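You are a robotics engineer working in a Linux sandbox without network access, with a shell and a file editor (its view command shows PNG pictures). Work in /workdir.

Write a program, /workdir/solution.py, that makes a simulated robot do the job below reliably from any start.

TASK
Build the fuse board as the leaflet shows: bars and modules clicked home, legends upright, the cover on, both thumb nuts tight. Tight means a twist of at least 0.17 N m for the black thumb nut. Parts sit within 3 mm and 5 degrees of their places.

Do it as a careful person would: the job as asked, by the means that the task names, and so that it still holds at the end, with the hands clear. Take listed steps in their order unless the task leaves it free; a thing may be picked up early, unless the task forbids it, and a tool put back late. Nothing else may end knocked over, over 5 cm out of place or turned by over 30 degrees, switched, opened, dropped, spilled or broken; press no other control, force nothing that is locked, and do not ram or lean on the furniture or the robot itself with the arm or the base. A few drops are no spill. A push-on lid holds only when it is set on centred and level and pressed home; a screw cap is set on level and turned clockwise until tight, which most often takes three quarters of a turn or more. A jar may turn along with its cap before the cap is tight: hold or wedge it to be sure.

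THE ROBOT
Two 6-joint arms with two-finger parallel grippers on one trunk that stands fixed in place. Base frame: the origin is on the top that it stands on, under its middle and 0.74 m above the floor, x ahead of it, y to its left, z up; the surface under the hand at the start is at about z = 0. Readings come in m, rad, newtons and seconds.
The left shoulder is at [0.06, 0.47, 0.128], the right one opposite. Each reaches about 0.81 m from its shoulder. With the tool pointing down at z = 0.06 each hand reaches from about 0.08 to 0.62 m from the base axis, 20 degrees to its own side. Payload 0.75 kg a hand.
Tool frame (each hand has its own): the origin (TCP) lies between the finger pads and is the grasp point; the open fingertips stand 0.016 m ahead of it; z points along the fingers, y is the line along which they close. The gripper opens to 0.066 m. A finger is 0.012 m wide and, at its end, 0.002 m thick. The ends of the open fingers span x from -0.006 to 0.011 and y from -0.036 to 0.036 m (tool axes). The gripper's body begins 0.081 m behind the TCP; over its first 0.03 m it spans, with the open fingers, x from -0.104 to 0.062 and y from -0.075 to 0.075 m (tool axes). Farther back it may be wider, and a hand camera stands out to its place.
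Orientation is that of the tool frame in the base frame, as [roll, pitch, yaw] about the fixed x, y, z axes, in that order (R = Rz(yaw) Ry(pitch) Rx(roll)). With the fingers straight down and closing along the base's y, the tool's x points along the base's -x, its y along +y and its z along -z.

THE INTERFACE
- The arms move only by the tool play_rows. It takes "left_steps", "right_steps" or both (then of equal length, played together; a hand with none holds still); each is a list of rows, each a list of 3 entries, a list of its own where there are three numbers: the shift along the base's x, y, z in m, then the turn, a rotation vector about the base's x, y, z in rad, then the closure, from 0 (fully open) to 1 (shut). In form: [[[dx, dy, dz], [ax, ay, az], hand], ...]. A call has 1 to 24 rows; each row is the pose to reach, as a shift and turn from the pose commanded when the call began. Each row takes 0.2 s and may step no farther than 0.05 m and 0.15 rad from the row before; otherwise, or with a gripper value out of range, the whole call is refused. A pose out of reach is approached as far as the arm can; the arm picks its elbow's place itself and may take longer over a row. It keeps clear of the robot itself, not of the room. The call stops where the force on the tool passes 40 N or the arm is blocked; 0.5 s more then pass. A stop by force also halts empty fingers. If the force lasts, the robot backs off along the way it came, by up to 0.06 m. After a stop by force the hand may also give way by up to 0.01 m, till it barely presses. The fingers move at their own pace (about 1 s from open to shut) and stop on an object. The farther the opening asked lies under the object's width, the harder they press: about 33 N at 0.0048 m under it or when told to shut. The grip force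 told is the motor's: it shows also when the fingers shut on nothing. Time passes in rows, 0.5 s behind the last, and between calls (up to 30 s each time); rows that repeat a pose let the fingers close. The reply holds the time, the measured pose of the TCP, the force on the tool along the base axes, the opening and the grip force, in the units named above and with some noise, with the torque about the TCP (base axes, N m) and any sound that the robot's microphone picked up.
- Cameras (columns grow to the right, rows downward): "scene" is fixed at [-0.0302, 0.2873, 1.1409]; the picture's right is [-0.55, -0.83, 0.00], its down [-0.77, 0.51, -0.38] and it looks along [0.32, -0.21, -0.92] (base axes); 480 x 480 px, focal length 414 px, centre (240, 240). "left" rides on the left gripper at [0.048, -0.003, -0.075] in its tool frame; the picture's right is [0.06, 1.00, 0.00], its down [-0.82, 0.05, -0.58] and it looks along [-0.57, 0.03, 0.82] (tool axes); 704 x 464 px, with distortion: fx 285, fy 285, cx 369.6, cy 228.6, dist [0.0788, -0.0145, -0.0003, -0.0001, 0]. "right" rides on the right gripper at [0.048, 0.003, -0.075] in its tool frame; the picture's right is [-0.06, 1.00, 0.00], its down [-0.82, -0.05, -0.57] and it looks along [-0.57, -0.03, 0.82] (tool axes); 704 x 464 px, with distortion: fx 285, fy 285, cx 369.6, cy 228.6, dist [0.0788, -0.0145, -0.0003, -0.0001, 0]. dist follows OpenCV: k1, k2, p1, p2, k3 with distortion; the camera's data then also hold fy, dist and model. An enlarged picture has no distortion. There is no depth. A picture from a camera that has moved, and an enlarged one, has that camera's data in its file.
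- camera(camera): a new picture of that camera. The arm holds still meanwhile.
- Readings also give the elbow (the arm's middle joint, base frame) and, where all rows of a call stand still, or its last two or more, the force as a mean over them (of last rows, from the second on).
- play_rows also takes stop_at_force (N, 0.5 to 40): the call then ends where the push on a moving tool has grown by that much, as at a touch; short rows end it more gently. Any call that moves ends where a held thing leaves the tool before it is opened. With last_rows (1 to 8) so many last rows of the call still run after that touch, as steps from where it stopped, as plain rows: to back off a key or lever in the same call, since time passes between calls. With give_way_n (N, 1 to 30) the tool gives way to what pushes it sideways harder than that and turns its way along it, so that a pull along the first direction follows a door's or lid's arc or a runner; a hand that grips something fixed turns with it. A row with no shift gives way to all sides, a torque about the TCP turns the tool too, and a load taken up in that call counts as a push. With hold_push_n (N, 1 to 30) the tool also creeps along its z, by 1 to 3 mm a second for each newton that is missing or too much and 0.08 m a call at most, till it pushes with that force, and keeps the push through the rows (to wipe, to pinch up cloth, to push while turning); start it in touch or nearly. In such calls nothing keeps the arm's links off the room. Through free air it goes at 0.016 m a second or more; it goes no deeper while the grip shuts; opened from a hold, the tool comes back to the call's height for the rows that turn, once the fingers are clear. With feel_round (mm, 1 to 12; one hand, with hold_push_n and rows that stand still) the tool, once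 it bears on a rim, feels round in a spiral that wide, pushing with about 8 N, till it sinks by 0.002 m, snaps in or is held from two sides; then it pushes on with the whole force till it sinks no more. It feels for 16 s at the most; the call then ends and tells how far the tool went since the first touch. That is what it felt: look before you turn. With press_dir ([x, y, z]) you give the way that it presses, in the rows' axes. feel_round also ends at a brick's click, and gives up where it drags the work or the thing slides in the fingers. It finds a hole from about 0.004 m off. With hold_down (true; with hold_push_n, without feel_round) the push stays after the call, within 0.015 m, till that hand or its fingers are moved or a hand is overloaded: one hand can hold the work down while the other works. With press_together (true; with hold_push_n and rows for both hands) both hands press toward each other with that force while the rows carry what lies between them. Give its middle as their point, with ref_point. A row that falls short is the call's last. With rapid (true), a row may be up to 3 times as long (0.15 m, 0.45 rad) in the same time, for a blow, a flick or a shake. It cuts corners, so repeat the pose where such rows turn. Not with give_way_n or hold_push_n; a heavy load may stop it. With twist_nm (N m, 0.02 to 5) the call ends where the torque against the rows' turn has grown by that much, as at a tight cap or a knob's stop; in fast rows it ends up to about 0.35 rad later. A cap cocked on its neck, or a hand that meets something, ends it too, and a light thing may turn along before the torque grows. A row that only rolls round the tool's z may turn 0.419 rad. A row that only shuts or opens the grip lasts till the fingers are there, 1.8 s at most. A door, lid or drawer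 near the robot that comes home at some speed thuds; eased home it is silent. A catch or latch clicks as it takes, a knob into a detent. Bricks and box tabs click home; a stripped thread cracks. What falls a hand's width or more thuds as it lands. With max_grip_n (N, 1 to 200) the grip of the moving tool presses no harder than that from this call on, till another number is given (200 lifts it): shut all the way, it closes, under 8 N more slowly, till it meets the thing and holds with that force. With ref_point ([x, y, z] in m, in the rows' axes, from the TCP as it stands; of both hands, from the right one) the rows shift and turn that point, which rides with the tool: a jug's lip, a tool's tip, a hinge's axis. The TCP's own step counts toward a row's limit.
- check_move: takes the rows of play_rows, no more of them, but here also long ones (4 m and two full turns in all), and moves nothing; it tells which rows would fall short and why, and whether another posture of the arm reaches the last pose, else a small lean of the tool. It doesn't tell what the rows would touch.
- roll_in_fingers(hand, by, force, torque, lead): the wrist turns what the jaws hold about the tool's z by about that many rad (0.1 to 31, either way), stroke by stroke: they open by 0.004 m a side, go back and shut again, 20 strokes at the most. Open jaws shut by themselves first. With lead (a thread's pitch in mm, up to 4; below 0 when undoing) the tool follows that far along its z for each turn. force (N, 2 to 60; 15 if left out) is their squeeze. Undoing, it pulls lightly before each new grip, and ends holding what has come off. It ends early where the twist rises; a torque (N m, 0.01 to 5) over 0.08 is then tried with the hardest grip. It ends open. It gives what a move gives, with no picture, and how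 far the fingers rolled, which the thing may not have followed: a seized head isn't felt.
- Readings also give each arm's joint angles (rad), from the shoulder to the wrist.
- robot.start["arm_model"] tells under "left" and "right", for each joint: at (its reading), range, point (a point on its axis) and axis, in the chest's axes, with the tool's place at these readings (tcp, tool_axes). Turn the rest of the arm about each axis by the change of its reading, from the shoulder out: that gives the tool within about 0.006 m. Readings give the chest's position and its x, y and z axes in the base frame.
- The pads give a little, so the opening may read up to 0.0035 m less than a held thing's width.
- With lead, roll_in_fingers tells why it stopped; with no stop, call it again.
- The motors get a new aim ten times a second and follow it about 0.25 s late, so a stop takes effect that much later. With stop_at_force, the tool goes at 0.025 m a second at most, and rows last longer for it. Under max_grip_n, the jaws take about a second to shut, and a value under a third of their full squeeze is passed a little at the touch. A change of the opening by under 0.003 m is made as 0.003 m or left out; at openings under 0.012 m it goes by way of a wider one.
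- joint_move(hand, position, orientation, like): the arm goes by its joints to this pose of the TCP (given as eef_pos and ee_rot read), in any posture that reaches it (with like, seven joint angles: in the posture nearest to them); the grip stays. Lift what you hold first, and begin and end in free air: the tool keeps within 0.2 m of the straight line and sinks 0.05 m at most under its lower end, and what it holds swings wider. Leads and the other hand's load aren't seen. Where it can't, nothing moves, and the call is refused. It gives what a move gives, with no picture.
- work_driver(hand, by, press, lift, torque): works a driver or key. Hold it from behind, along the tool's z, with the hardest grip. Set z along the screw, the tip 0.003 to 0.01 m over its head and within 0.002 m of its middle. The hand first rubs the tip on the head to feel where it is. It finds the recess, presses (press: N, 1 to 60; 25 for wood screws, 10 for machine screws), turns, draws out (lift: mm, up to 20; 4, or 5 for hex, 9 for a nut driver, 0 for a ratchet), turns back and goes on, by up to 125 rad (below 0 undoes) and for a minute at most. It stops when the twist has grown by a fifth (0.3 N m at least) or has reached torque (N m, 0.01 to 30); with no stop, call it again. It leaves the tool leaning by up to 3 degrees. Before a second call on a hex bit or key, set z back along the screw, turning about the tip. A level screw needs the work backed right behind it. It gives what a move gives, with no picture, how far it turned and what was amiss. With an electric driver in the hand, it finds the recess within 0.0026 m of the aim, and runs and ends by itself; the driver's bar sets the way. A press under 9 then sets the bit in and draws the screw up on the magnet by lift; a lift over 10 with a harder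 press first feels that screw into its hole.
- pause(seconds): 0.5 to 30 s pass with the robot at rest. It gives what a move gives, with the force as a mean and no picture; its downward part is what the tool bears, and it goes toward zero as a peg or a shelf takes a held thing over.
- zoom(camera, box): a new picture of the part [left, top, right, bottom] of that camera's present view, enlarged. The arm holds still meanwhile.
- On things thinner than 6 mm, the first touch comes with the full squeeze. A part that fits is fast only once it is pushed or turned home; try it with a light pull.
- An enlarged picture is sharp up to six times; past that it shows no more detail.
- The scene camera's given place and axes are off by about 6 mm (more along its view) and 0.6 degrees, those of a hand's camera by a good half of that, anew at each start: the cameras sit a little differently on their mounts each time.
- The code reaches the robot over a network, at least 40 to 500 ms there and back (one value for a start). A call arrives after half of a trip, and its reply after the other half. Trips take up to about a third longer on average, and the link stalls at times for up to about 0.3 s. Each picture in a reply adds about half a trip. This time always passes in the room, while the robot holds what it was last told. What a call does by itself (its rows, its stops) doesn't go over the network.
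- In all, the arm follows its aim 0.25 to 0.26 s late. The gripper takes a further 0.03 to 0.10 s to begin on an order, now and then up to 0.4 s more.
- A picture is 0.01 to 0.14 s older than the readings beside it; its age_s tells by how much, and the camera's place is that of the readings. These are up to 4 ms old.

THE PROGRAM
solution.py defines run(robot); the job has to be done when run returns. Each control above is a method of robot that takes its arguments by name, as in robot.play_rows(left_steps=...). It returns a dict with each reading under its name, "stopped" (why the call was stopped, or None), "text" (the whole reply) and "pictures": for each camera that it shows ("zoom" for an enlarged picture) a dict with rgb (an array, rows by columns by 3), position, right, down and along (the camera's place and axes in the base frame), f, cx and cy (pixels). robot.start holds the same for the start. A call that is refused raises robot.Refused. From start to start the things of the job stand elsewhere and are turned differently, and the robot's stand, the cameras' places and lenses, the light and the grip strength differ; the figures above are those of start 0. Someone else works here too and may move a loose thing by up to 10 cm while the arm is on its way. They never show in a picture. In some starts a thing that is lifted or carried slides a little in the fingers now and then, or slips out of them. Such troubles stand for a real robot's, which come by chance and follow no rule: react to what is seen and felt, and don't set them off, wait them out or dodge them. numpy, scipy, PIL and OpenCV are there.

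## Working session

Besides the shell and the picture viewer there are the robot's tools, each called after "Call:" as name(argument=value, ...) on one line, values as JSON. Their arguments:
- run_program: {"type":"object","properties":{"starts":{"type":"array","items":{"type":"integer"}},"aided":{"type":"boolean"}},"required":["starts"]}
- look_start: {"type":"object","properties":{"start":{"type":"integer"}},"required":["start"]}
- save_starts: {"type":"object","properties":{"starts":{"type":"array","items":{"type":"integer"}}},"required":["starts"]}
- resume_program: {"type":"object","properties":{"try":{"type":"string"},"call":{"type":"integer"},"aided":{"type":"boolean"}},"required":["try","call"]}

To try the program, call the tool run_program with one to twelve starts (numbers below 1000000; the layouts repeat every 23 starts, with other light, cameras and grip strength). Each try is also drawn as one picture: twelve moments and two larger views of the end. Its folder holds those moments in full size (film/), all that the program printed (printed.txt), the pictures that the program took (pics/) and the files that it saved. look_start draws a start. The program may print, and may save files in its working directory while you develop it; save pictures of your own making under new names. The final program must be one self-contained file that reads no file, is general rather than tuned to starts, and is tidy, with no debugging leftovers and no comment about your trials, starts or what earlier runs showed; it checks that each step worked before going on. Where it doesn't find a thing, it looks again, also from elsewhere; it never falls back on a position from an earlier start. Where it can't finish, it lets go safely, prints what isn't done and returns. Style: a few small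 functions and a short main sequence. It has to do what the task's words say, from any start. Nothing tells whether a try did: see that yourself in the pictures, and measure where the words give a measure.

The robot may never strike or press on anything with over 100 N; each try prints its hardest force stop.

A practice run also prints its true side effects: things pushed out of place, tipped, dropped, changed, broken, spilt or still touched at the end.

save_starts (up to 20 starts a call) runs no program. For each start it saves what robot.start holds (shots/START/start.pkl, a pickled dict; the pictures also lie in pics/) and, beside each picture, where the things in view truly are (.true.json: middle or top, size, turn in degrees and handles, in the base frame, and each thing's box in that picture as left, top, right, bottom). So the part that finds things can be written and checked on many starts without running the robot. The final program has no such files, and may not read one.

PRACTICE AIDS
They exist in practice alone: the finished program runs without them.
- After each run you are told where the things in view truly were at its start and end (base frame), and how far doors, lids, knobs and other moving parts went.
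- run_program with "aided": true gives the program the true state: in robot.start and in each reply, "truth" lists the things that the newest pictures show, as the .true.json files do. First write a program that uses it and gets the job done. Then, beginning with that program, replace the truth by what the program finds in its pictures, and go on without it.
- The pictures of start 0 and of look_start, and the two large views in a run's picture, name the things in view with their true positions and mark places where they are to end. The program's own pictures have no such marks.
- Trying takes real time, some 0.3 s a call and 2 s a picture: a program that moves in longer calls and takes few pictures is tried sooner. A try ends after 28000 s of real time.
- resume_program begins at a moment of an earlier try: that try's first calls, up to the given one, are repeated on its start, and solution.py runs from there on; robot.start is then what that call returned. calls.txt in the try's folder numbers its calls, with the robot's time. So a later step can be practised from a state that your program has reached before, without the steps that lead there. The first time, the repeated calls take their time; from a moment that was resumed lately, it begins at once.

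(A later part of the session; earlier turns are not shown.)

```bash
cd /workdir && cat src/j_work.py
```

```text
# ---------------------------------------------------------------- handling

NUT_TORQUE = .3     # N m; at least .17 is asked for


def reach(bench, arm, T):
    travel(bench, arm, arm.joints(T))


def approach(arm, T):
    arm.move(arm.line(T, .007))
    if apart(T, arm.tool())[0] > 2 * MM:
        arm.move(arm.line(T))
    LOG("at grasp", gap(T, arm.tool()) / U)


def close_on(pick, part):
    arm, grasp = pick.arm, pick.grasp
    approach(arm, part.T @ grasp.G)
    arm.open_to(0)
    LOG("width", arm.opening / MM, grasp.width / MM)
    if not -.005 < arm.opening - grasp.width < .003:
        let_go(arm, pick.opening)
        raise Setback(f"the fingers missed the {part.kind.name}")
    arm.held, arm.grip = part, grasp.G


def let_go(arm, opening, back=.03):
    """Opens the hand where it is and draws it back along the fingers."""
    arm.relax()
    if arm.held:
        arm.held.T, arm.held = arm.tool() @ inv(arm.grip), None
    arm.open_to(opening)
    arm.withdraw(-back * arm.tool()[:3, 2])


def pick_up(planner, pick):
    bench, part, arm = planner.bench, planner.part, pick.arm
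    LOG("pick", part.kind.name, arm.side, lean(part.T @ pick.grasp.G) / DEG, apply(pick.grasp.G, PAD) / MM, pick.grasp.G[:3, 2], pick.opening)
    park(bench, bench.other(arm))
    reach(bench, arm, hovers(part.T @ pick.grasp.G, pick.opening)[0])
    see_part(bench, arm, part)
    opening = planner.opening(arm, pick.grasp, part.T) or planner.opening(arm, pick.grasp, part.T, 1.5 * MM)
    if not opening:
        raise Setback(f"the hand has no room at the {part.kind.name}")
    arm.open_to(opening)
    arm.move(arm.line(hovers(part.T @ pick.grasp.G, opening)[1]))
    see_part(bench, arm, part)
    try:
        close_on(pick, part)
    except Setback:
        lose(bench, part)
        raise
    arm.withdraw(.03 * Z)


def set_down(bench, arm, T):
    """Leaves the held part on the bench at pose T."""
    part, opening = arm.held, arm.opening + .014
    LOG("set down", T[:3, 3] / MM, lean(T @ arm.grip) / DEG)
    reach(bench, arm, shifted(T, .03 * Z) @ arm.grip)
    see_load(bench, arm)
    arm.move(arm.line(shifted(T, .005 * Z) @ arm.grip))
    arm.follow(arm.line(shifted(T, -.003 * Z) @ arm.grip, .002))
    LOG("down", gap(T @ arm.grip, arm.tool()) / U)
    let_go(arm, opening)
    part.T = T


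def hand_over(bench, give, take, T):
    """Passes the held part to the other hand at pose T."""
    part = give.arm.held
    LOG("hand over", T[:3, 3] / MM, apply(take.grasp.G, PAD) / MM, take.grasp.G[:3, 2])
    reach(bench, give.arm, T @ give.arm.grip)
    see_load(bench, give.arm)
    reach(bench, take.arm, part.T @ take.grasp.G @ pose(-.07 * Z))
    take.arm.open_to(take.opening)
    see_part(bench, take.arm, part)
    take.arm.move(take.arm.line(part.T @ take.grasp.G @ pose(-.03 * Z)))
    see_part(bench, take.arm, part)
    close_on(take, part)
    let_go(give.arm, give.opening, .07)
    park(bench, give.arm)


def shove(planner):
    """Pushes a part with the shut fingertips to where there is more room."""
    bench, part, plan = planner.bench, planner.part, planner.next_shove()
    if plan is None:
        lose(bench, part)
        raise Setback(f"the {part.kind.name} can be neither taken nor shoved")
    arm, T, way = plan
    LOG("shove", part.kind.name, arm.side, way / MM, lean(T) / DEG)
    park(bench, bench.other(arm))
    reach(bench, arm, hovers(T, 0)[0])
    before = apply(part.T, part.kind.shape.middle)
    see_part(bench, arm, part)
    T = shifted(T, (apply(part.T, part.kind.shape.middle) - before) * [1, 1, 0])
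    arm.open_to(0)
    arm.move(arm.line(hovers(T, 0)[1]) + [arm.joints(T)])
    arm.drag(shifted(T, way + 3 * MM * normalised(way)), 2)
    let_go(arm, 0)
    part.T = shifted(part.T, way)
    lose(bench, part)


def set_box_back(bench, T):
    """Takes the box, which rides on its jig at pose T, by a wall at its high side and sets it down in the jig."""
    def way_back(grasp):
        return gap(T @ grasp.G, bench.box @ grasp.G)[:3]

    planner = Planner(bench, Part(BOX_KIND, T), bench.box)
    for arm, grasp, opening in planner.picks(bench.box, lambda arm, grasp: 300 * way_back(grasp)[2] - grasp.cost):
        LOG("box back", arm.side, apply(grasp.G, PAD) / MM, lean(grasp.G) / DEG, opening, way_back(grasp) / MM)
        high, low = hovers(T @ grasp.G, opening)
        park(bench, bench.other(arm))
        reach(bench, arm, high)
        arm.open_to(opening)
        arm.move(arm.line(low))
        approach(arm, T @ grasp.G)
        arm.open_to(0)
        home = shifted(arm.tool(), way_back(grasp))
        try:
            arm.drag(shifted(home, .012 * Z), 4)
            arm.drag(shifted(home, -.003 * Z), 1)
        finally:
            let_go(arm, opening)
        return


def settle_box(bench):
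    """Sees to it that the box stands down in its jig, going by what the arms had learnt before it was shaken."""
    corners = block(-135, 135, -95, 95, 0, 0) * MM
    for arm in bench.arms:
        arm.error, arm.doubt = arm.trusted
    for arm in bench.arms * 3:
        with suppress(Setback):
            T = see_box(bench, arm)
            if abs(apply(T, corners) - apply(bench.box, corners)).max() < .004:
                break
            set_box_back(bench, T)
    for arm in bench.arms:
        arm.loosen()
    bench.shaken = False


def move_aside(planner, suits):
    """Puts a part where it suits better, or else shoves it."""
    move = planner.by_the_bench(planner.part.T, planner.kind.rests, suits)
    if move is None:
        return shove(planner)
    pick_up(planner, move.pick)
    set_down(planner.bench, move.pick.arm, move.goal)


def fetch(bench, kind, seat):
    """Gets a part into a hand that can seat it, turning it on the bench or between the hands if need be.

    Gives the arm and the pose that the part is to take.
    """
    for _ in range(8):
        part = locate(bench, kind, seat)
        part.tries += 1
        if part.tries > 4:
            lose(bench, part)
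            continue
        if kind.shape is GROMMET and abs(part.T[2, 2]) < .5:
            see_aslant(bench, nearest_arm(bench, part.T[:3, 3]), part, part.T[:3, 2])
            part.sure = True
        planner = Planner(bench, part, seat)
        if not planner.seat_is_free():
            other = min(bench.loose(part) or [part],
                        key=lambda other: clearance([(other.kind.shape, other.T)], [(kind.shape, seat)], .3))
            move_aside(Planner(bench, other, other.T), lambda T: apart(T, seat)[0] > .1)
            continue
        move = planner.next_move()
        if move is None:
            shove(planner) if part.sure else lose(bench, part)
            continue
        pick_up(planner, move.pick)
        if move.handover:
            hand_over(bench, move.pick, *move.handover)
            return move.handover[0].arm, move.goal
        if move.seats:
            return move.pick.arm, move.goal
        set_down(bench, move.pick.arm, move.goal)
    raise Setback(f"the {kind.name} cannot be got into a grip that seats it")


def miss(arm, target):
    """How far the held part's corners are from the target at most, along and across it, and how high it is."""
    shape, T = arm.held.kind.shape, inv(target) @ arm.tool() @ inv(arm.grip)
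    corners = block(*np.c_[shape.low, shape.high].ravel()[:4], 0, 0)
    return np.r_[abs(apply(T, corners) - corners)[:, :2].max(0), T[2, 3]]


def bring(bench, arm, target):
    """Takes the held part to a little over its seat, measuring on the way how it lies in the hand."""
    part = arm.held
    reach(bench, arm, over(bench, part.kind, target, CRUISE - target[2, 3]) @ arm.grip)
    see_load(bench, arm)
    if not Planner(bench, part, target).clear_way(arm, Grasp(arm.grip, arm.opening + MM), target, 2.5 * MM):
        raise Setback(f"the {part.kind.name} lies badly in the hand")
    arm.move(arm.line(over(bench, part.kind, target, part.kind.entry + .012) @ arm.grip))
    see_load(bench, arm)


def rub(arm, T):
    """Slides the held part round and round pose T, ever wider, and rocks it about the vertical."""
    twist = .6 * MM / arm.held.kind.shape.radius
    steps = [r * np.r_[MM * np.cos(4 * r), MM * np.sin(4 * r), 0, 0, 0, twist * np.sin(1.6 * r)]
             for r in [*np.linspace(1, 5, 20), 0]]
    arm.follow([arm.joints(moved(T, step) @ arm.grip) for step in steps])


def line_up(bench, arm, target, look_first):
    """Takes the held part to just over the mouth of its seat."""
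    above = over(bench, arm.held.kind, target, arm.held.kind.entry + .004)
    arm.move(arm.line(above @ arm.grip))
    if look_first:
        see_load(bench, arm)
        arm.move(arm.line(above @ arm.grip))
    LOG("above", gap(above @ arm.grip, arm.tool()) / U)


def release(arm, target):
    arm.held.T, arm.held = target, None
    let_go(arm, release_opening(arm.opening + .002))


def offset(part, target):
    """How far aside of its seat, and how high over it, the part lies."""
    off = apply(part.T, part.kind.shape.middle) - apply(target, part.kind.shape.middle)
    LOG("left", off / MM)
    return np.array([np.linalg.norm(off[:2]), off[2]])


def check_home(bench, arm, part, target):
    """Makes sure by sight that the part lies on its seat; in doubt it is looked at from the side too."""
    def home():
        return (offset(part, target) < [.004, .0025]).all() and apart(part.T, target)[1] < 5 * DEG

    view = see_part(bench, arm, part)
    if not home():
        see_aslant(bench, arm, part, X, view)
    if not home():
        raise Setback(f"the {part.kind.name} is not home")
    part.T, part.seated = target, True


def point_at(bench, point):
    """Takes a hand over the tool pose at which its shut fingertips are at the point. Gives the arm and that pose."""
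    for arm, T in easiest(bench.arms, pointing(point, (.2, .4))):
        if passable(arm, [T, *hovers(T, 0)], 0, bench.things(), 1.5 * MM):
            park(bench, bench.other(arm))
            reach(bench, arm, hovers(T, 0)[0])
            return arm, T
    raise Setback("the fingertips have no room")


def press_home(bench, part, seat):
    """Presses on a part that stands in the mouth of its seat with the shut fingertips. Tells whether it clicked."""
    def in_mouth():
        askew = min(apart(part.T, T)[1] for T in part.kind.alike(seat))
        return (offset(part, seat) < [.004, .007]).all() and askew < 8 * DEG

    if not bench.clicked() and in_mouth():
        arm, T = point_at(bench, apply(seat, part.kind.top) + .01 * Z)
        see_part(bench, arm, part)
        if in_mouth():
            arm.open_to(0)
            approach(arm, T)
            arm.follow(arm.line(shifted(T, -.01 * Z), .0025))
            for newtons in (16, 24, 31, 37, 44):
                if not bench.clicked():
                    arm.push(shifted(T, -.01 * Z), newtons)
                    LOG("pressed", newtons, gap(shifted(T, -.01 * Z), arm.tool()) / U, bench.clicked())
            let_go(arm, 0)
    if bench.clicked():
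        part.T, part.seated = seat, True
    return part.seated


def click_in(bench, arm, target):
    """Lowers the held part till it stands well on its seat, and pushes it ever harder till it is heard to click.

    A part that is held by one end would tilt and jam: it is let go and pressed in the middle.
    """
    part, home = arm.held, over(bench, arm.held.kind, target, 0)
    by_one_end, hardest, pushed = abs(apply(arm.grip, PAD)[:2]).max() > .02, [37, 40, 44, 48], False
    for attempt in range(16):
        bench.shaken |= pushed
        line_up(bench, arm, target, pushed or attempt % 4 == 3)
        arm.follow(arm.line(shifted(home, -.002 * Z) @ arm.grip, .0025))
        LOG("peck", miss(arm, home) / MM, gap(home, arm.tool() @ inv(arm.grip)) / U, arm.force)
        along, across, high = miss(arm, home)
        pushed = bool(high < .002 or max(along, across) < part.kind.play * (1 + attempt / 12))
        for newtons in () if not pushed else (12,) if by_one_end else (16, 24, 31, hardest.pop(0)):
            if not bench.clicked():
                arm.push(home @ arm.grip, newtons)
                LOG("pushed", newtons, gap(target, arm.tool() @ inv(arm.grip)) / U, bench.clicked())
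        if not pushed:
            arm.relax()
        if bench.clicked() or pushed and by_one_end:
            release(arm, target)
            if press_home(bench, part, target):
                return
        if not (hardest and arm.held):
            break
    raise Setback(f"the {part.kind.name} does not click home")


def slip_in(bench, arm, target, depth):
    """Lowers the held part by this much into the mouth of its seat, feeling about while it comes down on the rim."""
    kind = arm.held.kind
    mouth, below = (shifted(target, (kind.entry - down) * Z) for down in (0, max(depth, .007)))
    for attempt in range(8):
        line_up(bench, arm, target, attempt > 0)
        arm.follow(arm.line(below @ arm.grip, .0025))
        LOG("peck", miss(arm, mouth) / MM, gap(mouth, arm.tool() @ inv(arm.grip)) / U, arm.force)
        if miss(arm, mouth)[2] > -.6 * depth:
            rub(arm, shifted(mouth, -.007 * Z))
            arm.follow(arm.line(below @ arm.grip, .0025))
            LOG("rubbed", miss(arm, mouth) / MM, arm.force)
        if miss(arm, mouth)[2] < .2 * MM * attempt - .6 * depth:
            return
    raise Setback(f"the {kind.name} does not go into its seat")


def slide_home(bench, arm, target):
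    """Slides the held part down till it lies on its seat, and checks that by sight."""
    part = arm.held
    slip_in(bench, arm, target, .012)
    arm.follow(arm.line(target @ arm.grip, .003))
    for newtons in (10, 20):
        arm.push(target @ arm.grip, newtons)
        LOG("pushed", newtons, gap(target, arm.tool() @ inv(arm.grip)) / U)
        if miss(arm, target)[2] < 1.5 * MM:
            break
    release(arm, target)
    check_home(bench, arm, part, target)


def set_on_stud(bench, arm, target):
    slip_in(bench, arm, target, .0045)
    release(arm, shifted(target, .005 * Z))


def tighten(bench, nut, seat):
    """Turns a nut on its stud clockwise till it is tight and seen to lie on the cover."""
    arm, tight = nearest_arm(bench, seat[:3, 3]), False
    grips = [pose(.02 * Z, rot(Z * yaw * DEG) @ rot(X * np.pi)) for yaw in range(0, 360, 30)]
    grip = min(grips, key=lambda grip: strain(arm, shifted(grip, seat[:3, 3])))
    for _ in range(14):
        reach(bench, arm, shifted(grip, nut.T[:3, 3] + .03 * Z))
        arm.open_to(.04)
        see_part(bench, arm, nut)
        aside, high = offset(nut, seat)
        if aside > .007:
            raise Setback("the thumb nut is not on its stud")
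        if tight and high < .0025:
            nut.T, nut.seated = seat, True
            return
        approach(arm, shifted(grip, nut.T[:3, 3]))
        arm.closure = .4
        reply = arm.call("roll_in_fingers", hand=arm.side, by=31, force=20, torque=NUT_TORQUE, lead=1.0)
        tight = "twist" in str(reply["stopped"])
        LOG("rolled", (arm.tool()[:3, 3] - seat[:3, 3]) / MM, lean(arm.tool()) / DEG, arm.opening)
        let_go(arm, .04)
    raise Setback("the thumb nut does not get tight")


def mount(bench, kind, seat):
    """Gets a part of this kind home in this seat."""
    def parts_there():
        return [part for part in bench.parts
                if part.kind is kind and (abs(part.T - seat)[:3, 3] < [.005, .005, .009]).all()]

    if bench.shaken:
        settle_box(bench)
    for arm in bench.arms:
        arm.trusted = arm.error, arm.doubt
    if not (any(part.seated or kind is NUT_KIND for part in parts_there())
            or kind.play and press_home(bench, locate(bench, kind, seat), seat)):
        arm, target = fetch(bench, kind, seat)
        bring(bench, arm, target)
        (click_in if kind.play else set_on_stud if kind is NUT_KIND else slide_home)(bench, arm, target)
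    if kind is NUT_KIND:
        tighten(bench, parts_there()[0], seat)
    bench.shaken |= "pop" in bench.sounds
    bench.sounds.clear()


def put_away(bench, arm):
    """Leaves the held part on the bench: upright if it can be, else anyhow, and at need from a little height."""
    part, shape = arm.held, arm.held.kind.shape
    arm.withdraw(max(0, CRUISE - lowest(load(arm, arm.tool()))) * Z)
    park(bench, bench.other(arm))
    planner, grasp = Planner(bench, part, part.T), Grasp(arm.grip, arm.opening)
    rests = UPRIGHT + sorted(ON_X + ON_Y + UPSIDE_DOWN, key=lambda R: abs(R[2]) @ (shape.high - shape.low))
    as_held = rot(Y * np.pi) @ arm.grip[:3, :3].T
    for drop, R in [*itertools.product((0, .005), rests), (.002, as_held), (.015, as_held)]:
        for T in planner.resting_places(arm, grasp, [R], drop):
            set_down(bench, arm, T)
            return lose(bench, part) if drop else None
    raise Setback(f"no place to put the {part.kind.name} down")


def free_hand(bench, arm):
    """Puts down what the hand holds, or notes where it fell. A part that has clicked home is left there."""
    arm.relax()
    part = arm.held
    if part and arm.opening < .002:
        part.T, arm.held = arm.tool() @ inv(arm.grip), None
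        lose(bench, part)
        arm.open_to(.03)
    elif part and bench.clicked():
        let_go(arm, release_opening(arm.opening + .002))
    elif part and bench.other(arm).held is part:
        let_go(arm, arm.opening + .01, .07)
    elif part:
        put_away(bench, arm)


def persist(bench, job, *arguments, tries=10):
    """Does a job; after a setback it frees the hands and starts anew, with ever more whim in the choice of grasps."""
    for attempt in range(tries):
        bench.whim = .25 * max(0, attempt - 1)
        try:
            for arm in bench.arms if attempt else ():
                free_hand(bench, arm)
            return job(bench, *arguments)
        except Setback as setback:
            LOG("SETBACK", setback)
            bench.shaken |= job is mount
            if attempt == tries - 1:
                raise


def stage_nuts(bench):
    """Moves the nuts that the finished board would keep the hands from."""
    nuts = sorted((part for part in bench.loose() if part.kind is NUT_KIND), key=lambda part: -part.T[1, 3])
    board = copy.copy(bench)
    board.parts = [Part(kind, bench.box @ seat) for kind in KINDS[:-1] for seat in kind.seats] + nuts
    for nut, seat in zip(nuts, NUT_KIND.seats):
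        later = Planner(board, nut, bench.box @ seat)
        if not later.directly(nut.T):
            move_aside(Planner(bench, nut, later.seat), later.directly)
```

```bash
cd /workdir && cat src/a_head.py src/e_arm.py src/f_bench.py src/k_main.py x_main1.py x_todo.py x_dev.py
```

```text
"""Builds the fuse board: grommets, bars, busbar, modules, cover and thumb nuts.

Every thing has a model of convex pieces whose edges are fitted to the pictures. The box is the
yardstick: the arms and the cameras are calibrated against it, and each part is steered by sight.
"""
import copy
import itertools
from collections import namedtuple
from contextlib import suppress
from functools import lru_cache
from operator import itemgetter

import cv2
import numpy as np
from scipy.ndimage import gaussian_filter1d
from scipy.spatial import ConvexHull
from scipy.spatial.transform import Rotation

MM, DEG = 1e-3, np.pi / 180
X, Y, Z = np.eye(3)
first = itemgetter(0)


# ---------------------------------------------------------------- poses

def rot(vector):
    return cv2.Rodrigues(np.asarray(vector, float))[0]


def normalised(vectors):
    return vectors / np.linalg.norm(vectors, axis=-1, keepdims=True)


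def turn_of(T):
    return Rotation.from_matrix(T[..., :3, :3]).as_rotvec()


def pose(p=(0, 0, 0), R=np.eye(3)):
    T = np.eye(4)
    T[:3, :3], T[:3, 3] = R, p
    return T


def inv(T):
    return pose(-T[:3, :3].T @ T[:3, 3], T[:3, :3].T)


def apply(T, points):
    return points @ T[:3, :3].T + T[:3, 3]


def moved(T, step):
    """T shifted by step[:3] and turned about its own origin by step[3:], both in the outer axes."""
    return pose(T[:3, 3] + step[:3], rot(step[3:]) @ T[:3, :3])


def shifted(T, shift):
    return pose(T[:3, 3] + shift, T[:3, :3])


def gap(A, B):
    """The step that moves pose A to pose B."""
    return np.r_[B[:3, 3] - A[:3, 3], turn_of(B[:3, :3] @ A[:3, :3].T)]


def apart(A, B):
    """Distance and angle between two poses."""
    return np.linalg.norm(gap(A, B).reshape(2, 3), axis=1)


def spread(shift_mm, turn_deg, axes=np.eye(3)):
    """Covariance of a pose from its standard deviations along and about the given axes."""
    A = np.kron(np.eye(2), axes[:3, :3]) * np.r_[np.ones(3) * shift_mm * MM, np.ones(3) * turn_deg * DEG]
    return A @ A.T



# ---------------------------------------------------------------- arms

UPPER_ARM, FOREARM, HAND, REACH = np.array([.05955, 0, .3]), .3, .1997, .59
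LOWEST, HIGHEST = np.array([-2, -1.7, .15, -2.95, .3, -2.98]), np.array([2, 1.17, 3, 2.95, 2.12, 2.98])
STIFFNESS = np.array([300, 300, 300, 100, 100, 100])
ENCODER_STEP = 1.53e-3

# How large an arm's errors may be.
ARM_ERRORS = np.r_[[.035] * 6,                          # the joints' offsets
                   .002, .002,                          # sag of shoulder and elbow under load
                   [2 * MM] * 3, [.5 * DEG] * 3,        # the tool on its flange
                   .03, .03, .004, .06,                 # the base's place and heading
                   [.6 * MM] * 3, [.15 * DEG] * 3]      # what is left, and changes with the posture


class Setback(Exception):
    """Something did not go as planned; the step can be tried anew."""


def links(q):
    """Poses of the upper arm, the forearm and the tool, from the shoulder."""
    upper = rot(Z * q[0]) @ rot(Y * q[1])
    fore = upper @ rot(Y * (q[2] - np.pi / 2))
    tool = fore @ rot(X * q[3]) @ rot(Y * q[4]) @ rot(X * q[5]) @ rot(Y * np.pi / 2)
    elbow = upper @ UPPER_ARM
    return pose(R=upper), pose(elbow, fore), pose(elbow + FOREARM * fore[:, 0] + HAND * tool[:, 2], tool)


def joints_for(T):
    """Joint angles for a tool pose given from the shoulder, and how far out the wrist is."""
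    wrist, upper = T[:3, 3] - HAND * T[:3, 2], np.linalg.norm(UPPER_ARM)
    out, span = np.hypot(*wrist[:2]), np.linalg.norm(wrist)
    swing = np.arctan2(wrist[1], wrist[0])
    rise = np.arctan2(wrist[2], out) + np.arccos(min(1, (upper ** 2 + span ** 2 - FOREARM ** 2) / (2 * upper * span)))
    lift = np.arctan2(UPPER_ARM[2], UPPER_ARM[0]) - rise
    dip = np.arctan2(upper * np.sin(rise) - wrist[2], out - upper * np.cos(rise))
    W = (rot(Z * swing) @ rot(Y * dip)).T @ T[:3, :3] @ rot(-Y * np.pi / 2)
    return np.array([swing, lift, dip - lift + np.pi / 2, np.arctan2(W[1, 0], -W[2, 0]),
                     np.arccos(np.clip(W[0, 0], -1, 1)), np.arctan2(W[0, 1], W[0, 2])]), span


def slope(function, x):
    """How the pose function(x) moves with each entry of x."""
    return np.array([gap(function(x), function(x + d)) for d in 1e-4 * np.eye(len(x))]).T / 1e-4


def weight_torque(q):
    """The torques that carry the arm's own weight."""
    dip = q[1] + q[2] - np.pi / 2
    s4, c4, s5, c5 = np.sin(q[3]), np.cos(q[3]), np.sin(q[4]), np.cos(q[4])
    elbow = -3.9 * np.cos(dip) - .7 * (np.cos(dip) * c5 - np.sin(dip) * c4 * s5)
    shoulder = elbow - 22.3 * (rot(Y * q[1]) @ UPPER_ARM)[0]
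    roll, pitch = .7 * np.cos(dip) * s4 * s5, .7 * (np.sin(dip) * s5 - np.cos(dip) * c4 * c5)
    return np.array([0, shoulder, elbow, roll, pitch, 0])


def lead(q, way):
    """By how much the command must lie ahead of joints that move this way, against sag and friction."""
    load = weight_torque(q)
    friction = np.array([1.75, .9 + 1.47 * abs(load[1]), 5.2, 2.1, 2.25, 2.7])
    return (load * [0, 2.2, 2.45, 20, 20, 0] + [0, -1.6, 2, 0, 0, 0] + way * friction) * 1e-3


class Arm:
    """One arm: its readings, its commands and what is known of its errors. Both arms keep one list of sounds."""

    def __init__(self, robot, side, sounds):
        self.robot, self.side, self.sign, self.sounds = robot, side, 1 if side == "left" else -1, sounds
        self.signs = np.array([-1, 1, 1, -1, 1, -1]) if side == "left" else np.ones(6)
        self.shoulder = pose([.06, .47 * self.sign, .128])
        self.read(robot.start)
        self.eye = View(robot.start["pictures"][side])
        self.aim, self.synced, self.way, self.bias = self.q, False, np.ones(6, int), np.zeros((3, 6))
        self.closure, self.held, self.grip, self.trusted = 0., None, None, None
        self.mount = inv(self.told(self.q)) @ self.eye.T
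        self.forget()

    def forget(self):
        self.error, self.doubt = np.zeros(len(ARM_ERRORS)), np.diag(ARM_ERRORS ** 2)
        self.last_seen = self.tool()

    def loosen(self):
        """Allows for the box having moved within its jig: the base's place and heading are a little less sure."""
        self.doubt = self.doubt + np.diag(np.r_[np.zeros(14), 2 * MM, 2 * MM, 0, .3 * DEG, np.zeros(6)] ** 2)

    def read(self, reply):
        self.q = np.delete(reply[self.side + "_joint angles"], 2) * self.signs
        self.opening, self.force = reply[self.side + "_grip_width"], np.array(reply[self.side + "_contact_force"])
        self.reply = reply

    def listen(self, reply):
        self.sounds += [sound for sound in ("snap", "pop") if sound in str(reply.get("heard"))]

    def told(self, q):
        return self.shoulder @ links(q)[2]

    def frames(self, q, error):
        """True poses of the base and of the tool on its flange, and the true joints' offsets."""
        in_hand = error[8:14] + error[18:]
        base = pose(error[14:17], rot(Z * error[17]))
        return base, pose(in_hand[:3], rot(in_hand[3:])), error[:6] + np.r_[0, error[6:8], 0, 0, 0] * weight_torque(q)

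    def tool(self, q=None, error=None):
        """Where the tool truly is at these joint readings."""
        q = self.q if q is None else q
        base, in_hand, offsets = self.frames(q, self.error if error is None else error)
        return base @ self.told(q + offsets) @ in_hand

    def solve(self, T, margin=0):
        """The joint readings that put the tool at T, or None where they come within the margin of their limits."""
        base, in_hand, _ = self.frames(self.q, self.error)
        q, span = joints_for(inv(base @ self.shoulder) @ T @ inv(in_hand))
        q = q - self.frames(q, self.error)[2]
        return q if span < REACH - margin / 8 and (q > LOWEST + margin).all() and (q < HIGHEST - margin).all() else None

    def expect(self):
        """Doubt in the tool's pose; what was learnt at the last look fades with the way gone since."""
        fade = np.ones(len(self.error))
        fade[18:] = .7 * np.exp(-apart(self.last_seen, self.tool()) @ [10, 3])
        self.error, self.last_seen = self.error * fade, self.tool()
        self.doubt = self.doubt * np.outer(fade, fade) + np.diag((1 - fade ** 2) * ARM_ERRORS ** 2)
        J = slope(lambda error: self.tool(error=error), self.error)
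        return J @ self.doubt @ J.T

    def learn(self, T, doubt):
        """Takes in that the tool was seen to be at T."""
        for _ in range(2):
            J = slope(lambda error: self.tool(error=error), self.error)
            expected = J @ self.doubt @ J.T
            gain = self.doubt @ J.T @ np.linalg.inv(expected)
            self.error = self.error + gain @ gap(self.tool(), T)
        self.doubt = self.doubt + gain @ (doubt - expected) @ gain.T

    def call(self, control, **arguments):
        """Uses a control of the robot, and notes what is heard and whether the command still holds."""
        try:
            self.read(getattr(self.robot, control)(**arguments))
        except self.robot.Refused as refusal:
            raise Setback(f"refused: {refusal}")
        CALL(self, control, arguments)
        self.listen(self.reply)
        self.synced &= control == "play_rows" and not self.reply["stopped"] and "out of reach" not in self.reply["text"]
        return self.reply

    def sync(self):
        """Gives the arm a known command again."""
        if not self.synced:
            self.aim = self.q + lead(self.q, 0)
            T = self.told(self.aim)
            self.call("joint_move", hand=self.side, position=T[:3, 3].tolist(),
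                      orientation=Rotation.from_matrix(T[:3, :3]).as_euler("xyz").tolist())
            self.synced = True

    def play(self, aims):
        """Commands these joint angles, one a row; longer steps are split."""
        self.sync()
        path = []
        for a, b in zip([self.aim, *aims], aims):
            n = int(max(apart(self.told(a), self.told(b)) / [.046, .138])) + 1
            path += [a + (b - a) * (k + 1) / n for k in range(n)]
        for some in np.array_split(path, -(-len(path) // 21)):
            steps = [gap(self.told(self.aim), self.told(q)) for q in some]
            rows, self.aim = [[step[:3].tolist(), step[3:].tolist(), self.closure] for step in steps], some[-1]
            self.call("play_rows", **{self.side + "_steps": rows})
            if not self.synced:
                raise Setback(f"the {self.side} arm fell short: {self.reply['stopped'] or 'out of reach'}")

    def follow(self, path):
        """Goes through these joint readings, leading each joint by its sag and friction. Tells which joints moved."""
        self.sync()
        aims, last, used = [self.aim], self.q, np.zeros(6, bool)
        for q in path:
            moving = abs(q - last) > .6 * ENCODER_STEP
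            self.way = np.where(moving, np.sign(q - last), self.way).astype(int)
            aims.append(np.where(moving, q + lead(q, self.way) + self.bias[self.way, range(6)], aims[-1]))
            last, used = np.where(moving, q, last), used | moving
        self.play(aims[1:])
        return used

    def move(self, path):
        """Follows a path through free air, and learns the joints' friction from where they come to rest."""
        used = self.follow(path)
        cells, lag = (self.way[used], np.flatnonzero(used)), self.aim - self.q - lead(self.q, self.way)
        self.bias[cells] += .35 * (lag[used].clip(-.012, .012) - self.bias[cells]).clip(-.01, .01)

    def line(self, T, step=.01):
        """Joint readings along the straight way to the tool pose T."""
        here = self.tool()
        n = int(max(apart(here, T) / [step, 5 * step])) + 1
        return [self.joints(moved(here, gap(here, T) * (k + 1) / n)) for k in range(n)]

    def drag(self, T, strokes):
        """Moves to the tool pose T against friction: each stroke aims beyond it by what was missing on the level."""
        aim = T
        for _ in range(strokes):
            self.follow(self.line(aim, .004))
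            LOG("dragged", gap(T, self.tool()) / U, self.force)
            aim = shifted(aim, gap(self.tool(), T)[:3].clip(-.01, .01) * [1, 1, 0])

    def withdraw(self, shift):
        """Moves by this shift, or by as much of it as is in reach."""
        here, n = self.tool(), int(np.linalg.norm(shift) / .008) + 1
        path = [self.solve(shifted(here, shift * (k + 1) / n), -.05) for k in range(n)]
        self.follow([self.q, *itertools.takewhile(lambda q: q is not None, path)])

    def joints(self, T):
        q = self.solve(T)
        if q is None:
            raise Setback(f"the {self.side} arm does not reach there")
        return q

    def push(self, T, newtons):
        """Presses down toward the tool pose T with about this force and no pull sideways, and eases off."""
        q = self.joints(T)
        full = q + lead(q, self.way) - slope(self.told, q)[2] * newtons / STIFFNESS
        with suppress(Setback):
            self.play([self.aim + (full - self.aim) * min(k / 6, 1) for k in range(1, 10)])
        LOG("force", self.force)
        self.synced &= np.linalg.norm(self.force) < 32
        self.relax()

    def relax(self):
        """Stops pressing on whatever the tool touches."""
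        self.play([self.q + lead(self.q, 0)])

    def open_to(self, opening):
        self.sync()
        self.closure = float(np.clip(1 - opening / .066, 0, 1))
        self.play([self.aim])


# ---------------------------------------------------------------- the bench, and ways through it

MAT_TOP, CRUISE = .009, .105    # the height of the mat, and that at which things are carried
MIDDLE = np.array([.3, .03])    # the middle of what both arms reach


class Bench:
    """Both arms, the box and the parts that have been found.

    sounds: what has been heard in this step; shaken: whether the box may have been moved;
    whim: how much chance there is in the planning.
    """

    def __init__(self, robot):
        self.box, self.parts, self.sounds, self.shaken = None, [], [], False
        self.arms = [Arm(robot, side, self.sounds) for side in ("left", "right")]
        self.lost_at, self.whim, self.rng = None, 0, np.random.default_rng(0)

    def clicked(self):
        return self.sounds[-1:] == ["snap"]

    def other(self, arm):
        return self.arms[arm is self.arms[0]]

    def floors(self):
        return [(MAT, self.box), (TABLE, self.box)]

    def assembly(self):
        return [(JIG, self.box), (BOX, self.box)] + [(part.kind.shape, part.T) for part in self.parts if part.seated]

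    def loose(self, but=None):
        return [part for part in self.parts if not part.seated and part not in (but, *(arm.held for arm in self.arms))]

    def obstacles(self, but=None):
        return self.assembly() + [(part.kind.shape, part.T) for part in self.loose(but)] + [(LEAFLET, self.box)]

    def things(self, but=None):
        """Shape and pose of all that is known to rest on the bench."""
        return [] if self.box is None else self.obstacles(but) + self.floors()


def hand(T, opening):
    return [(fingers(round(opening / MM), .6), T), (PALM, T)]


def load(arm, T):
    return [(arm.held.kind.shape, T @ inv(arm.grip))] if arm.held else []


def limbs(arm, q):
    base = arm.frames(q, arm.error)[0] @ arm.shoulder
    return [(shape, base @ T) for shape, T in zip(ARM_LINKS, links(q))]


def body(arm, q):
    """Shape and pose of the hand, of what it holds and of the arm's links."""
    T = arm.tool(q)
    return hand(T, arm.opening) + load(arm, T) + limbs(arm, q)


def trunk(arm, shape=TRUNK):
    return [(shape, arm.frames(arm.q, arm.error)[0])]


def clearance(some, others, enough=.02):
    """The narrowest gap between two lists of things; wider gaps than enough are not measured."""
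    for (a, A), (b, B) in itertools.product(some, others):
        T = inv(B) @ A
        middle, half = apply(T, a.middle), abs(T[:3, :3]) @ (a.high - a.low) / 2
        if (abs(middle - b.middle) < half + (b.high - b.low) / 2 + enough).all():
            for shape, points in ((b, apply(T, a.frame)), (a, apply(inv(T), b.frame))):
                points = points[(abs(points - shape.middle) < (shape.high - shape.low) / 2 + max(enough, 0)).all(1)]
                enough = shape.outside(points).min(initial=enough)
    return enough


def own_room(arm, q, opening):
    """How much room the hand has to spare from the robot's body, both truly and by the robot's own reckoning."""
    T, reckoned = arm.tool(q), [(TRUNK, np.eye(4)), (ARM_LINKS[0], arm.shoulder @ links(q)[0])]
    return min(clearance(hand(T, opening) + load(arm, T), trunk(arm), .025),
               clearance(hand(arm.told(q), opening), reckoned, .025)) - .007


def lowest(things):
    return min(apply(T, shape.frame)[:, 2].min() for shape, T in things)


def between(arm, stops, shift, turn):
    """Joint readings from stop to stop, so close that the tool moves by about this shift or turn."""
    path = []
    for a, b in zip(stops, stops[1:]):
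        poses = [arm.told(a + (b - a) * t) for t in np.linspace(0, 1, 9)]
        n = int(8 * max(max(apart(A, B) / [shift, turn]) for A, B in zip(poses, poses[1:]))) + 1
        path += [a + (b - a) * (k + 1) / n for k in range(n)]
    return path


def route(bench, arm, start, goal):
    """Stops of a free way from start to goal, grown from both ends: wide of everything, and high except at the ends."""
    obstacles, rng = bench.things() + body(bench.other(arm), bench.other(arm).q), np.random.default_rng(0)

    def room(q):
        things = body(arm, q)
        return np.array([lowest(things[:-2]), min(clearance(things, obstacles), own_room(arm, q, arm.opening) + .008)])

    def free(a, b, climb):
        for q in rng.permutation(between(arm, [a, b], .015, .08)):
            needs = [there + apart(T, arm.tool(q)) @ [1, .05] * np.array([climb, .08]) for T, there in ends]
            if (room(q) < np.min([*needs, [CRUISE, .016]], axis=0) - [.003, .0015]).any():
                return False
        return True

    ends, trees = [(arm.tool(q), room(q)) for q in (start, goal)], ([[start]], [[goal]])
    if free(start, goal, .7):
        return [start, goal]
    for attempt in range(600):
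        tree, climb, wild = trees[attempt % 2], .7 * (attempt < 400), min(attempt // 2, 10) / 10 * rng.random()
        way = tree[rng.integers(len(tree))][:3]
        step = wild * rng.normal([0, 0, .04, 0, 0, 0], [.08, .08, .04, .3, .3, .3])
        step[2] += (1 - wild) * max(0, CRUISE + .015 - room(way[-1])[0])
        q = arm.solve(moved(arm.tool(way[-1]), step))
        if q is not None and free(way[-1], q, climb):
            tree.append(way + [q])
            if free(trees[0][-1][-1], trees[1][-1][-1], climb):
                return trees[0][-1] + trees[1][-1][::-1]
    raise Setback(f"no free way for the {arm.side} arm")


def travel(bench, arm, goal):
    path = between(arm, route(bench, arm, arm.q, goal), .04, .12)
    arm.move(path + path[-1:])


def park(bench, arm):
    """Takes the arm out of the other's way."""
    goal = arm.joints(pose([.28, .92 * arm.shoulder[1, 3], .3], rot(Y * np.pi)))
    if abs(goal - arm.q).max() > .1:
        travel(bench, arm, goal)


def clear_hands(bench):
    for arm in bench.arms:
        free_hand(bench, arm)
        park(bench, arm)


def run(robot):
    bench, steps = Bench(robot), [(kind, seat) for kind in KINDS for seat in kind.seats]
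    try:
        persist(bench, find_box, tries=3)
        persist(bench, survey)
        while steps:
            kind, seat = steps[0]
            if kind is MODULES[0]:
                with suppress(Setback):
                    persist(bench, stage_nuts, tries=4)
            persist(bench, mount, kind, bench.box @ seat)
            steps.pop(0)
        print("The fuse board is built.")
    except Setback as trouble:
        print(f"Stopped because {trouble}. Not done: {', '.join(kind.name for kind, _ in steps)}.")
    try:
        persist(bench, clear_hands, tries=3)
    except Setback as trouble:
        print(f"The hands are not clear: {trouble}.")
def save_state(bench, step):
    arms = [{k: v if k != "eye" else dict(f=v.f, centre=v.centre, free=np.zeros(v.free.shape, bool), T=v.T) for k, v in a.__dict__.items() if k not in ("robot", "reply", "held", "sounds")} for a in bench.arms]
    pickle.dump(dict(box=bench.box, parts=[(p.kind.name, p.T, p.seated) for p in bench.parts], arms=arms, step=step, t=DEV["t"]), open("st%02d.pkl" % step, "wb"))
STEPS = [(kind, seat) for kind in KINDS for seat in kind.seats]
def restore(robot):
    import glob
    for f in sorted(glob.glob("/workdir/runs/*/st[0-9][0-9].pkl"))[::-1]:
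        d = pickle.load(open(f, "rb"))
        if abs(d["t"] - robot.start["t"]) < 15 and all(abs(np.delete(robot.start[a["side"] + "_joint angles"], 2) * a["signs"] - a["q"]).max() < .01 for a in d["arms"]):
            bench = Bench.__new__(Bench); bench.rng = np.random.default_rng(1); bench.box, bench.lost_at, bench.arms, bench.parts, bench.whim = d["box"], None, [], [], 0; bench.sounds, bench.shaken = [], SHAKEN
            for a in d["arms"]:
                arm = Arm.__new__(Arm); arm.__dict__.update(a); arm.robot, arm.held, arm.synced, arm.sounds = robot, None, False, bench.sounds; arm.read(robot.start); bench.arms.append(arm)
                arm.eye = View.__new__(View); arm.eye.__dict__.update(a["eye"])
            for n, T, s in d["parts"]:
                bench.parts.append(Part([k for k in KINDS if k.name == n][0], T)); bench.parts[-1].seated = s
            LOG("restored", f)
            return bench, d["step"]
def run(robot):
    done = ""
    try:
        if robot.start["t"] > 1:
            bench, step0 = restore(robot); DEV['bench'] = bench
        else:
            bench, step0 = Bench(robot), 0; DEV['bench'] = bench
            persist(bench, find_box, tries=3)
            LOG("box", bench.box[:3, 3] / MM, turn_of(bench.box) / DEG)
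            persist(bench, survey)
            pickle.dump(dict(box=bench.box, parts=[(p.kind.name, p.T) for p in bench.parts], arms=[(a.error, a.mount, a.q) for a in bench.arms]), open("state.pkl", "wb"))
        for step, (kind, seat) in enumerate(STEPS):
            if step < step0 or step not in TODO: continue
            save_state(bench, step)
            LOG("=====", step, kind.name, round(time.time() - DEV["t0"]))
            try:
                if step == 7: persist(bench, stage_nuts, tries=4)
                persist(bench, mount, kind, bench.box @ seat, tries=TRIES)
                done += "+"
            except Setback as s:
                done += "-"; LOG("FAILED", s)
                persist(bench, clear_hands, tries=2)
                break
        for arm in bench.arms: park(bench, arm)
    except Exception:
        LOG(traceback.format_exc()); print(traceback.format_exc().strip().split('\n')[-1][:100])
    pickle.dump(MOVES, open('moves.pkl', 'wb'))
    print(done, round(time.time() - DEV["t0"]))
TODO, TRIES, SHAKEN = range(0, 20), 10, False
TODO, SHAKEN = range(8, 9), True
_restore = restore
def restore(robot):
    bench, step = _restore(robot)
    d = pickle.load(open("/workdir/runs/027_start81/st07.pkl", "rb"))
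    for arm, a in zip(bench.arms, d["arms"]): arm.trusted = a["error"], a["doubt"]
    settle_box(bench)
    for arm in bench.arms: see_box(bench, arm)
    raise SystemError


import os, time, pickle, traceback
U = np.repeat([MM, DEG], 3)
DEV = dict(n=0, t0=time.time(), t=0, calls=0, log=open("log.txt", "w", buffering=1))
def _f(a):
    if isinstance(a, np.ndarray): return "[" + " ".join(_f(x) for x in a.ravel()) + "]"
    if isinstance(a, (float, np.floating)): return ("%.2f" if abs(a) < 1 else "%.1f") % a
    return str(a)
def KEEP(v, rgb): v.rgb = rgb
def LOG(*a): DEV["log"].write("%5.0f c%d %s\n" % (DEV["t"], DEV["calls"], " ".join(_f(x) for x in a)))
def FOUND(name, T, share, gain, right):
    if name.startswith("=>"): LOG(name, T[:3, 3] / MM, T[2, :3], share, gain * 1e6, right)
def CALL(arm, control, arguments):
    r = arm.reply; DEV["t"] = r["t"]; DEV["calls"] += 1
    rest = " | ".join(l for l in r["text"].split("\n") if not l.startswith(("left_", "right_", "chest", "t:", "left joints", "right joints", "heard", "stops so far", "stopped in")) and l.strip())
    if r["stopped"] or r.get("heard") or rest: LOG("REPLY", control, r["stopped"], r.get("heard", ""), rest[:260])
def _draw(v, things, others):
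    a = np.ascontiguousarray(np.clip(255 * (v.rgb / 255.) ** .7, 0, 255).astype(np.uint8))
    P, uv, n, L, *_ = outline(v, things, others, 9999); t = np.c_[n[:, 1], -n[:, 0]] * np.minimum(L, 30)[:, None] * .2
    for p, q in zip(uv - t, uv + t): cv2.line(a, tuple(np.int32(p * 16)), tuple(np.int32(q * 16)), (255, 0, 255), 1, cv2.LINE_AA, 4)
    return a
def SHOW(tag, views, things, *rest):
    others = []
    if isinstance(things, Bench): th = things.things(); things, others = th[:-3], th[-3:]
    else: others, rest = rest[0], rest[1:]
    for v in views if isinstance(views, list) else [views]:
        DEV["n"] += 1; a = _draw(v, things, others)
        cv2.putText(a, "%d %s" % (DEV["n"], tag), (5, 20), 0, .6, (255, 255, 0), 2)
        cv2.imwrite("s%03d.jpg" % DEV["n"], a[..., ::-1])
        names = {id(s): k for k, s in SHAPES.items()}
        pickle.dump(dict(tag=tag, png=cv2.imencode(".png", v.rgb)[1], f=v.f, centre=v.centre, T=v.T, free=np.packbits(v.free), shape=v.free.shape,
                         things=[(names.get(id(s)), T) for s, T in things], others=[(names.get(id(s)), T) for s, T in others]), open("s%03d.pkl" % DEV["n"], "wb"))
    LOG("#%d" % DEV["n"], tag, *rest)
SHAPES = dict(box=BOX, jig=JIG, mat=MAT, table=TABLE, leaflet=LEAFLET, **{k.name: k.shape for k in KINDS})
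MOVES = []
_play, _learn = Arm.play, Arm.learn
def play(self, aims, **options):
    d = dict(side=self.side, q0=self.q.copy(), aim0=self.aim.copy(), aims=np.array(aims), held=self.held and self.held.kind.name, way=self.way.copy(), t0=self.reply["t"])
    out = _play(self, aims, **options)
    d.update(q=self.q.copy(), t=self.reply["t"], force=self.force.copy(), c=DEV["calls"], bias=self.bias.copy()); MOVES.append(d)
    return out
def learn(self, T, doubt):
    MOVES.append(dict(side=self.side, seen=inv(DEV["bench"].box) @ T, doubt=doubt, q=self.q.copy(), aim=self.aim.copy(), way=self.way.copy(), c=DEV["calls"], held=self.held and self.held.kind.name))
    _learn(self, T, doubt)
Arm.play, Arm.learn = play, learn
_listen = Arm.listen
def listen(self, reply):
    _listen(self, reply)
    if "zoom" in reply.get("pictures", {}) and reply.get("truth") and __import__("sys")._getframe(3).f_code.co_name == "see_box":
        LOG("TRUE", "; ".join("%s %s %s" % (t["name"].split()[-1], t.get("tilt"), _f(np.array(t.get("centre", [0,0,0])) * 1e3)) for t in reply["truth"] if abs(np.array(t.get("centre", [0,0,0]))[:2] - [.305, .04]).max() < .14 and any(w in t["name"] for w in ("grommet", "box", "busbar", "main"))))
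Arm.listen = listen
```

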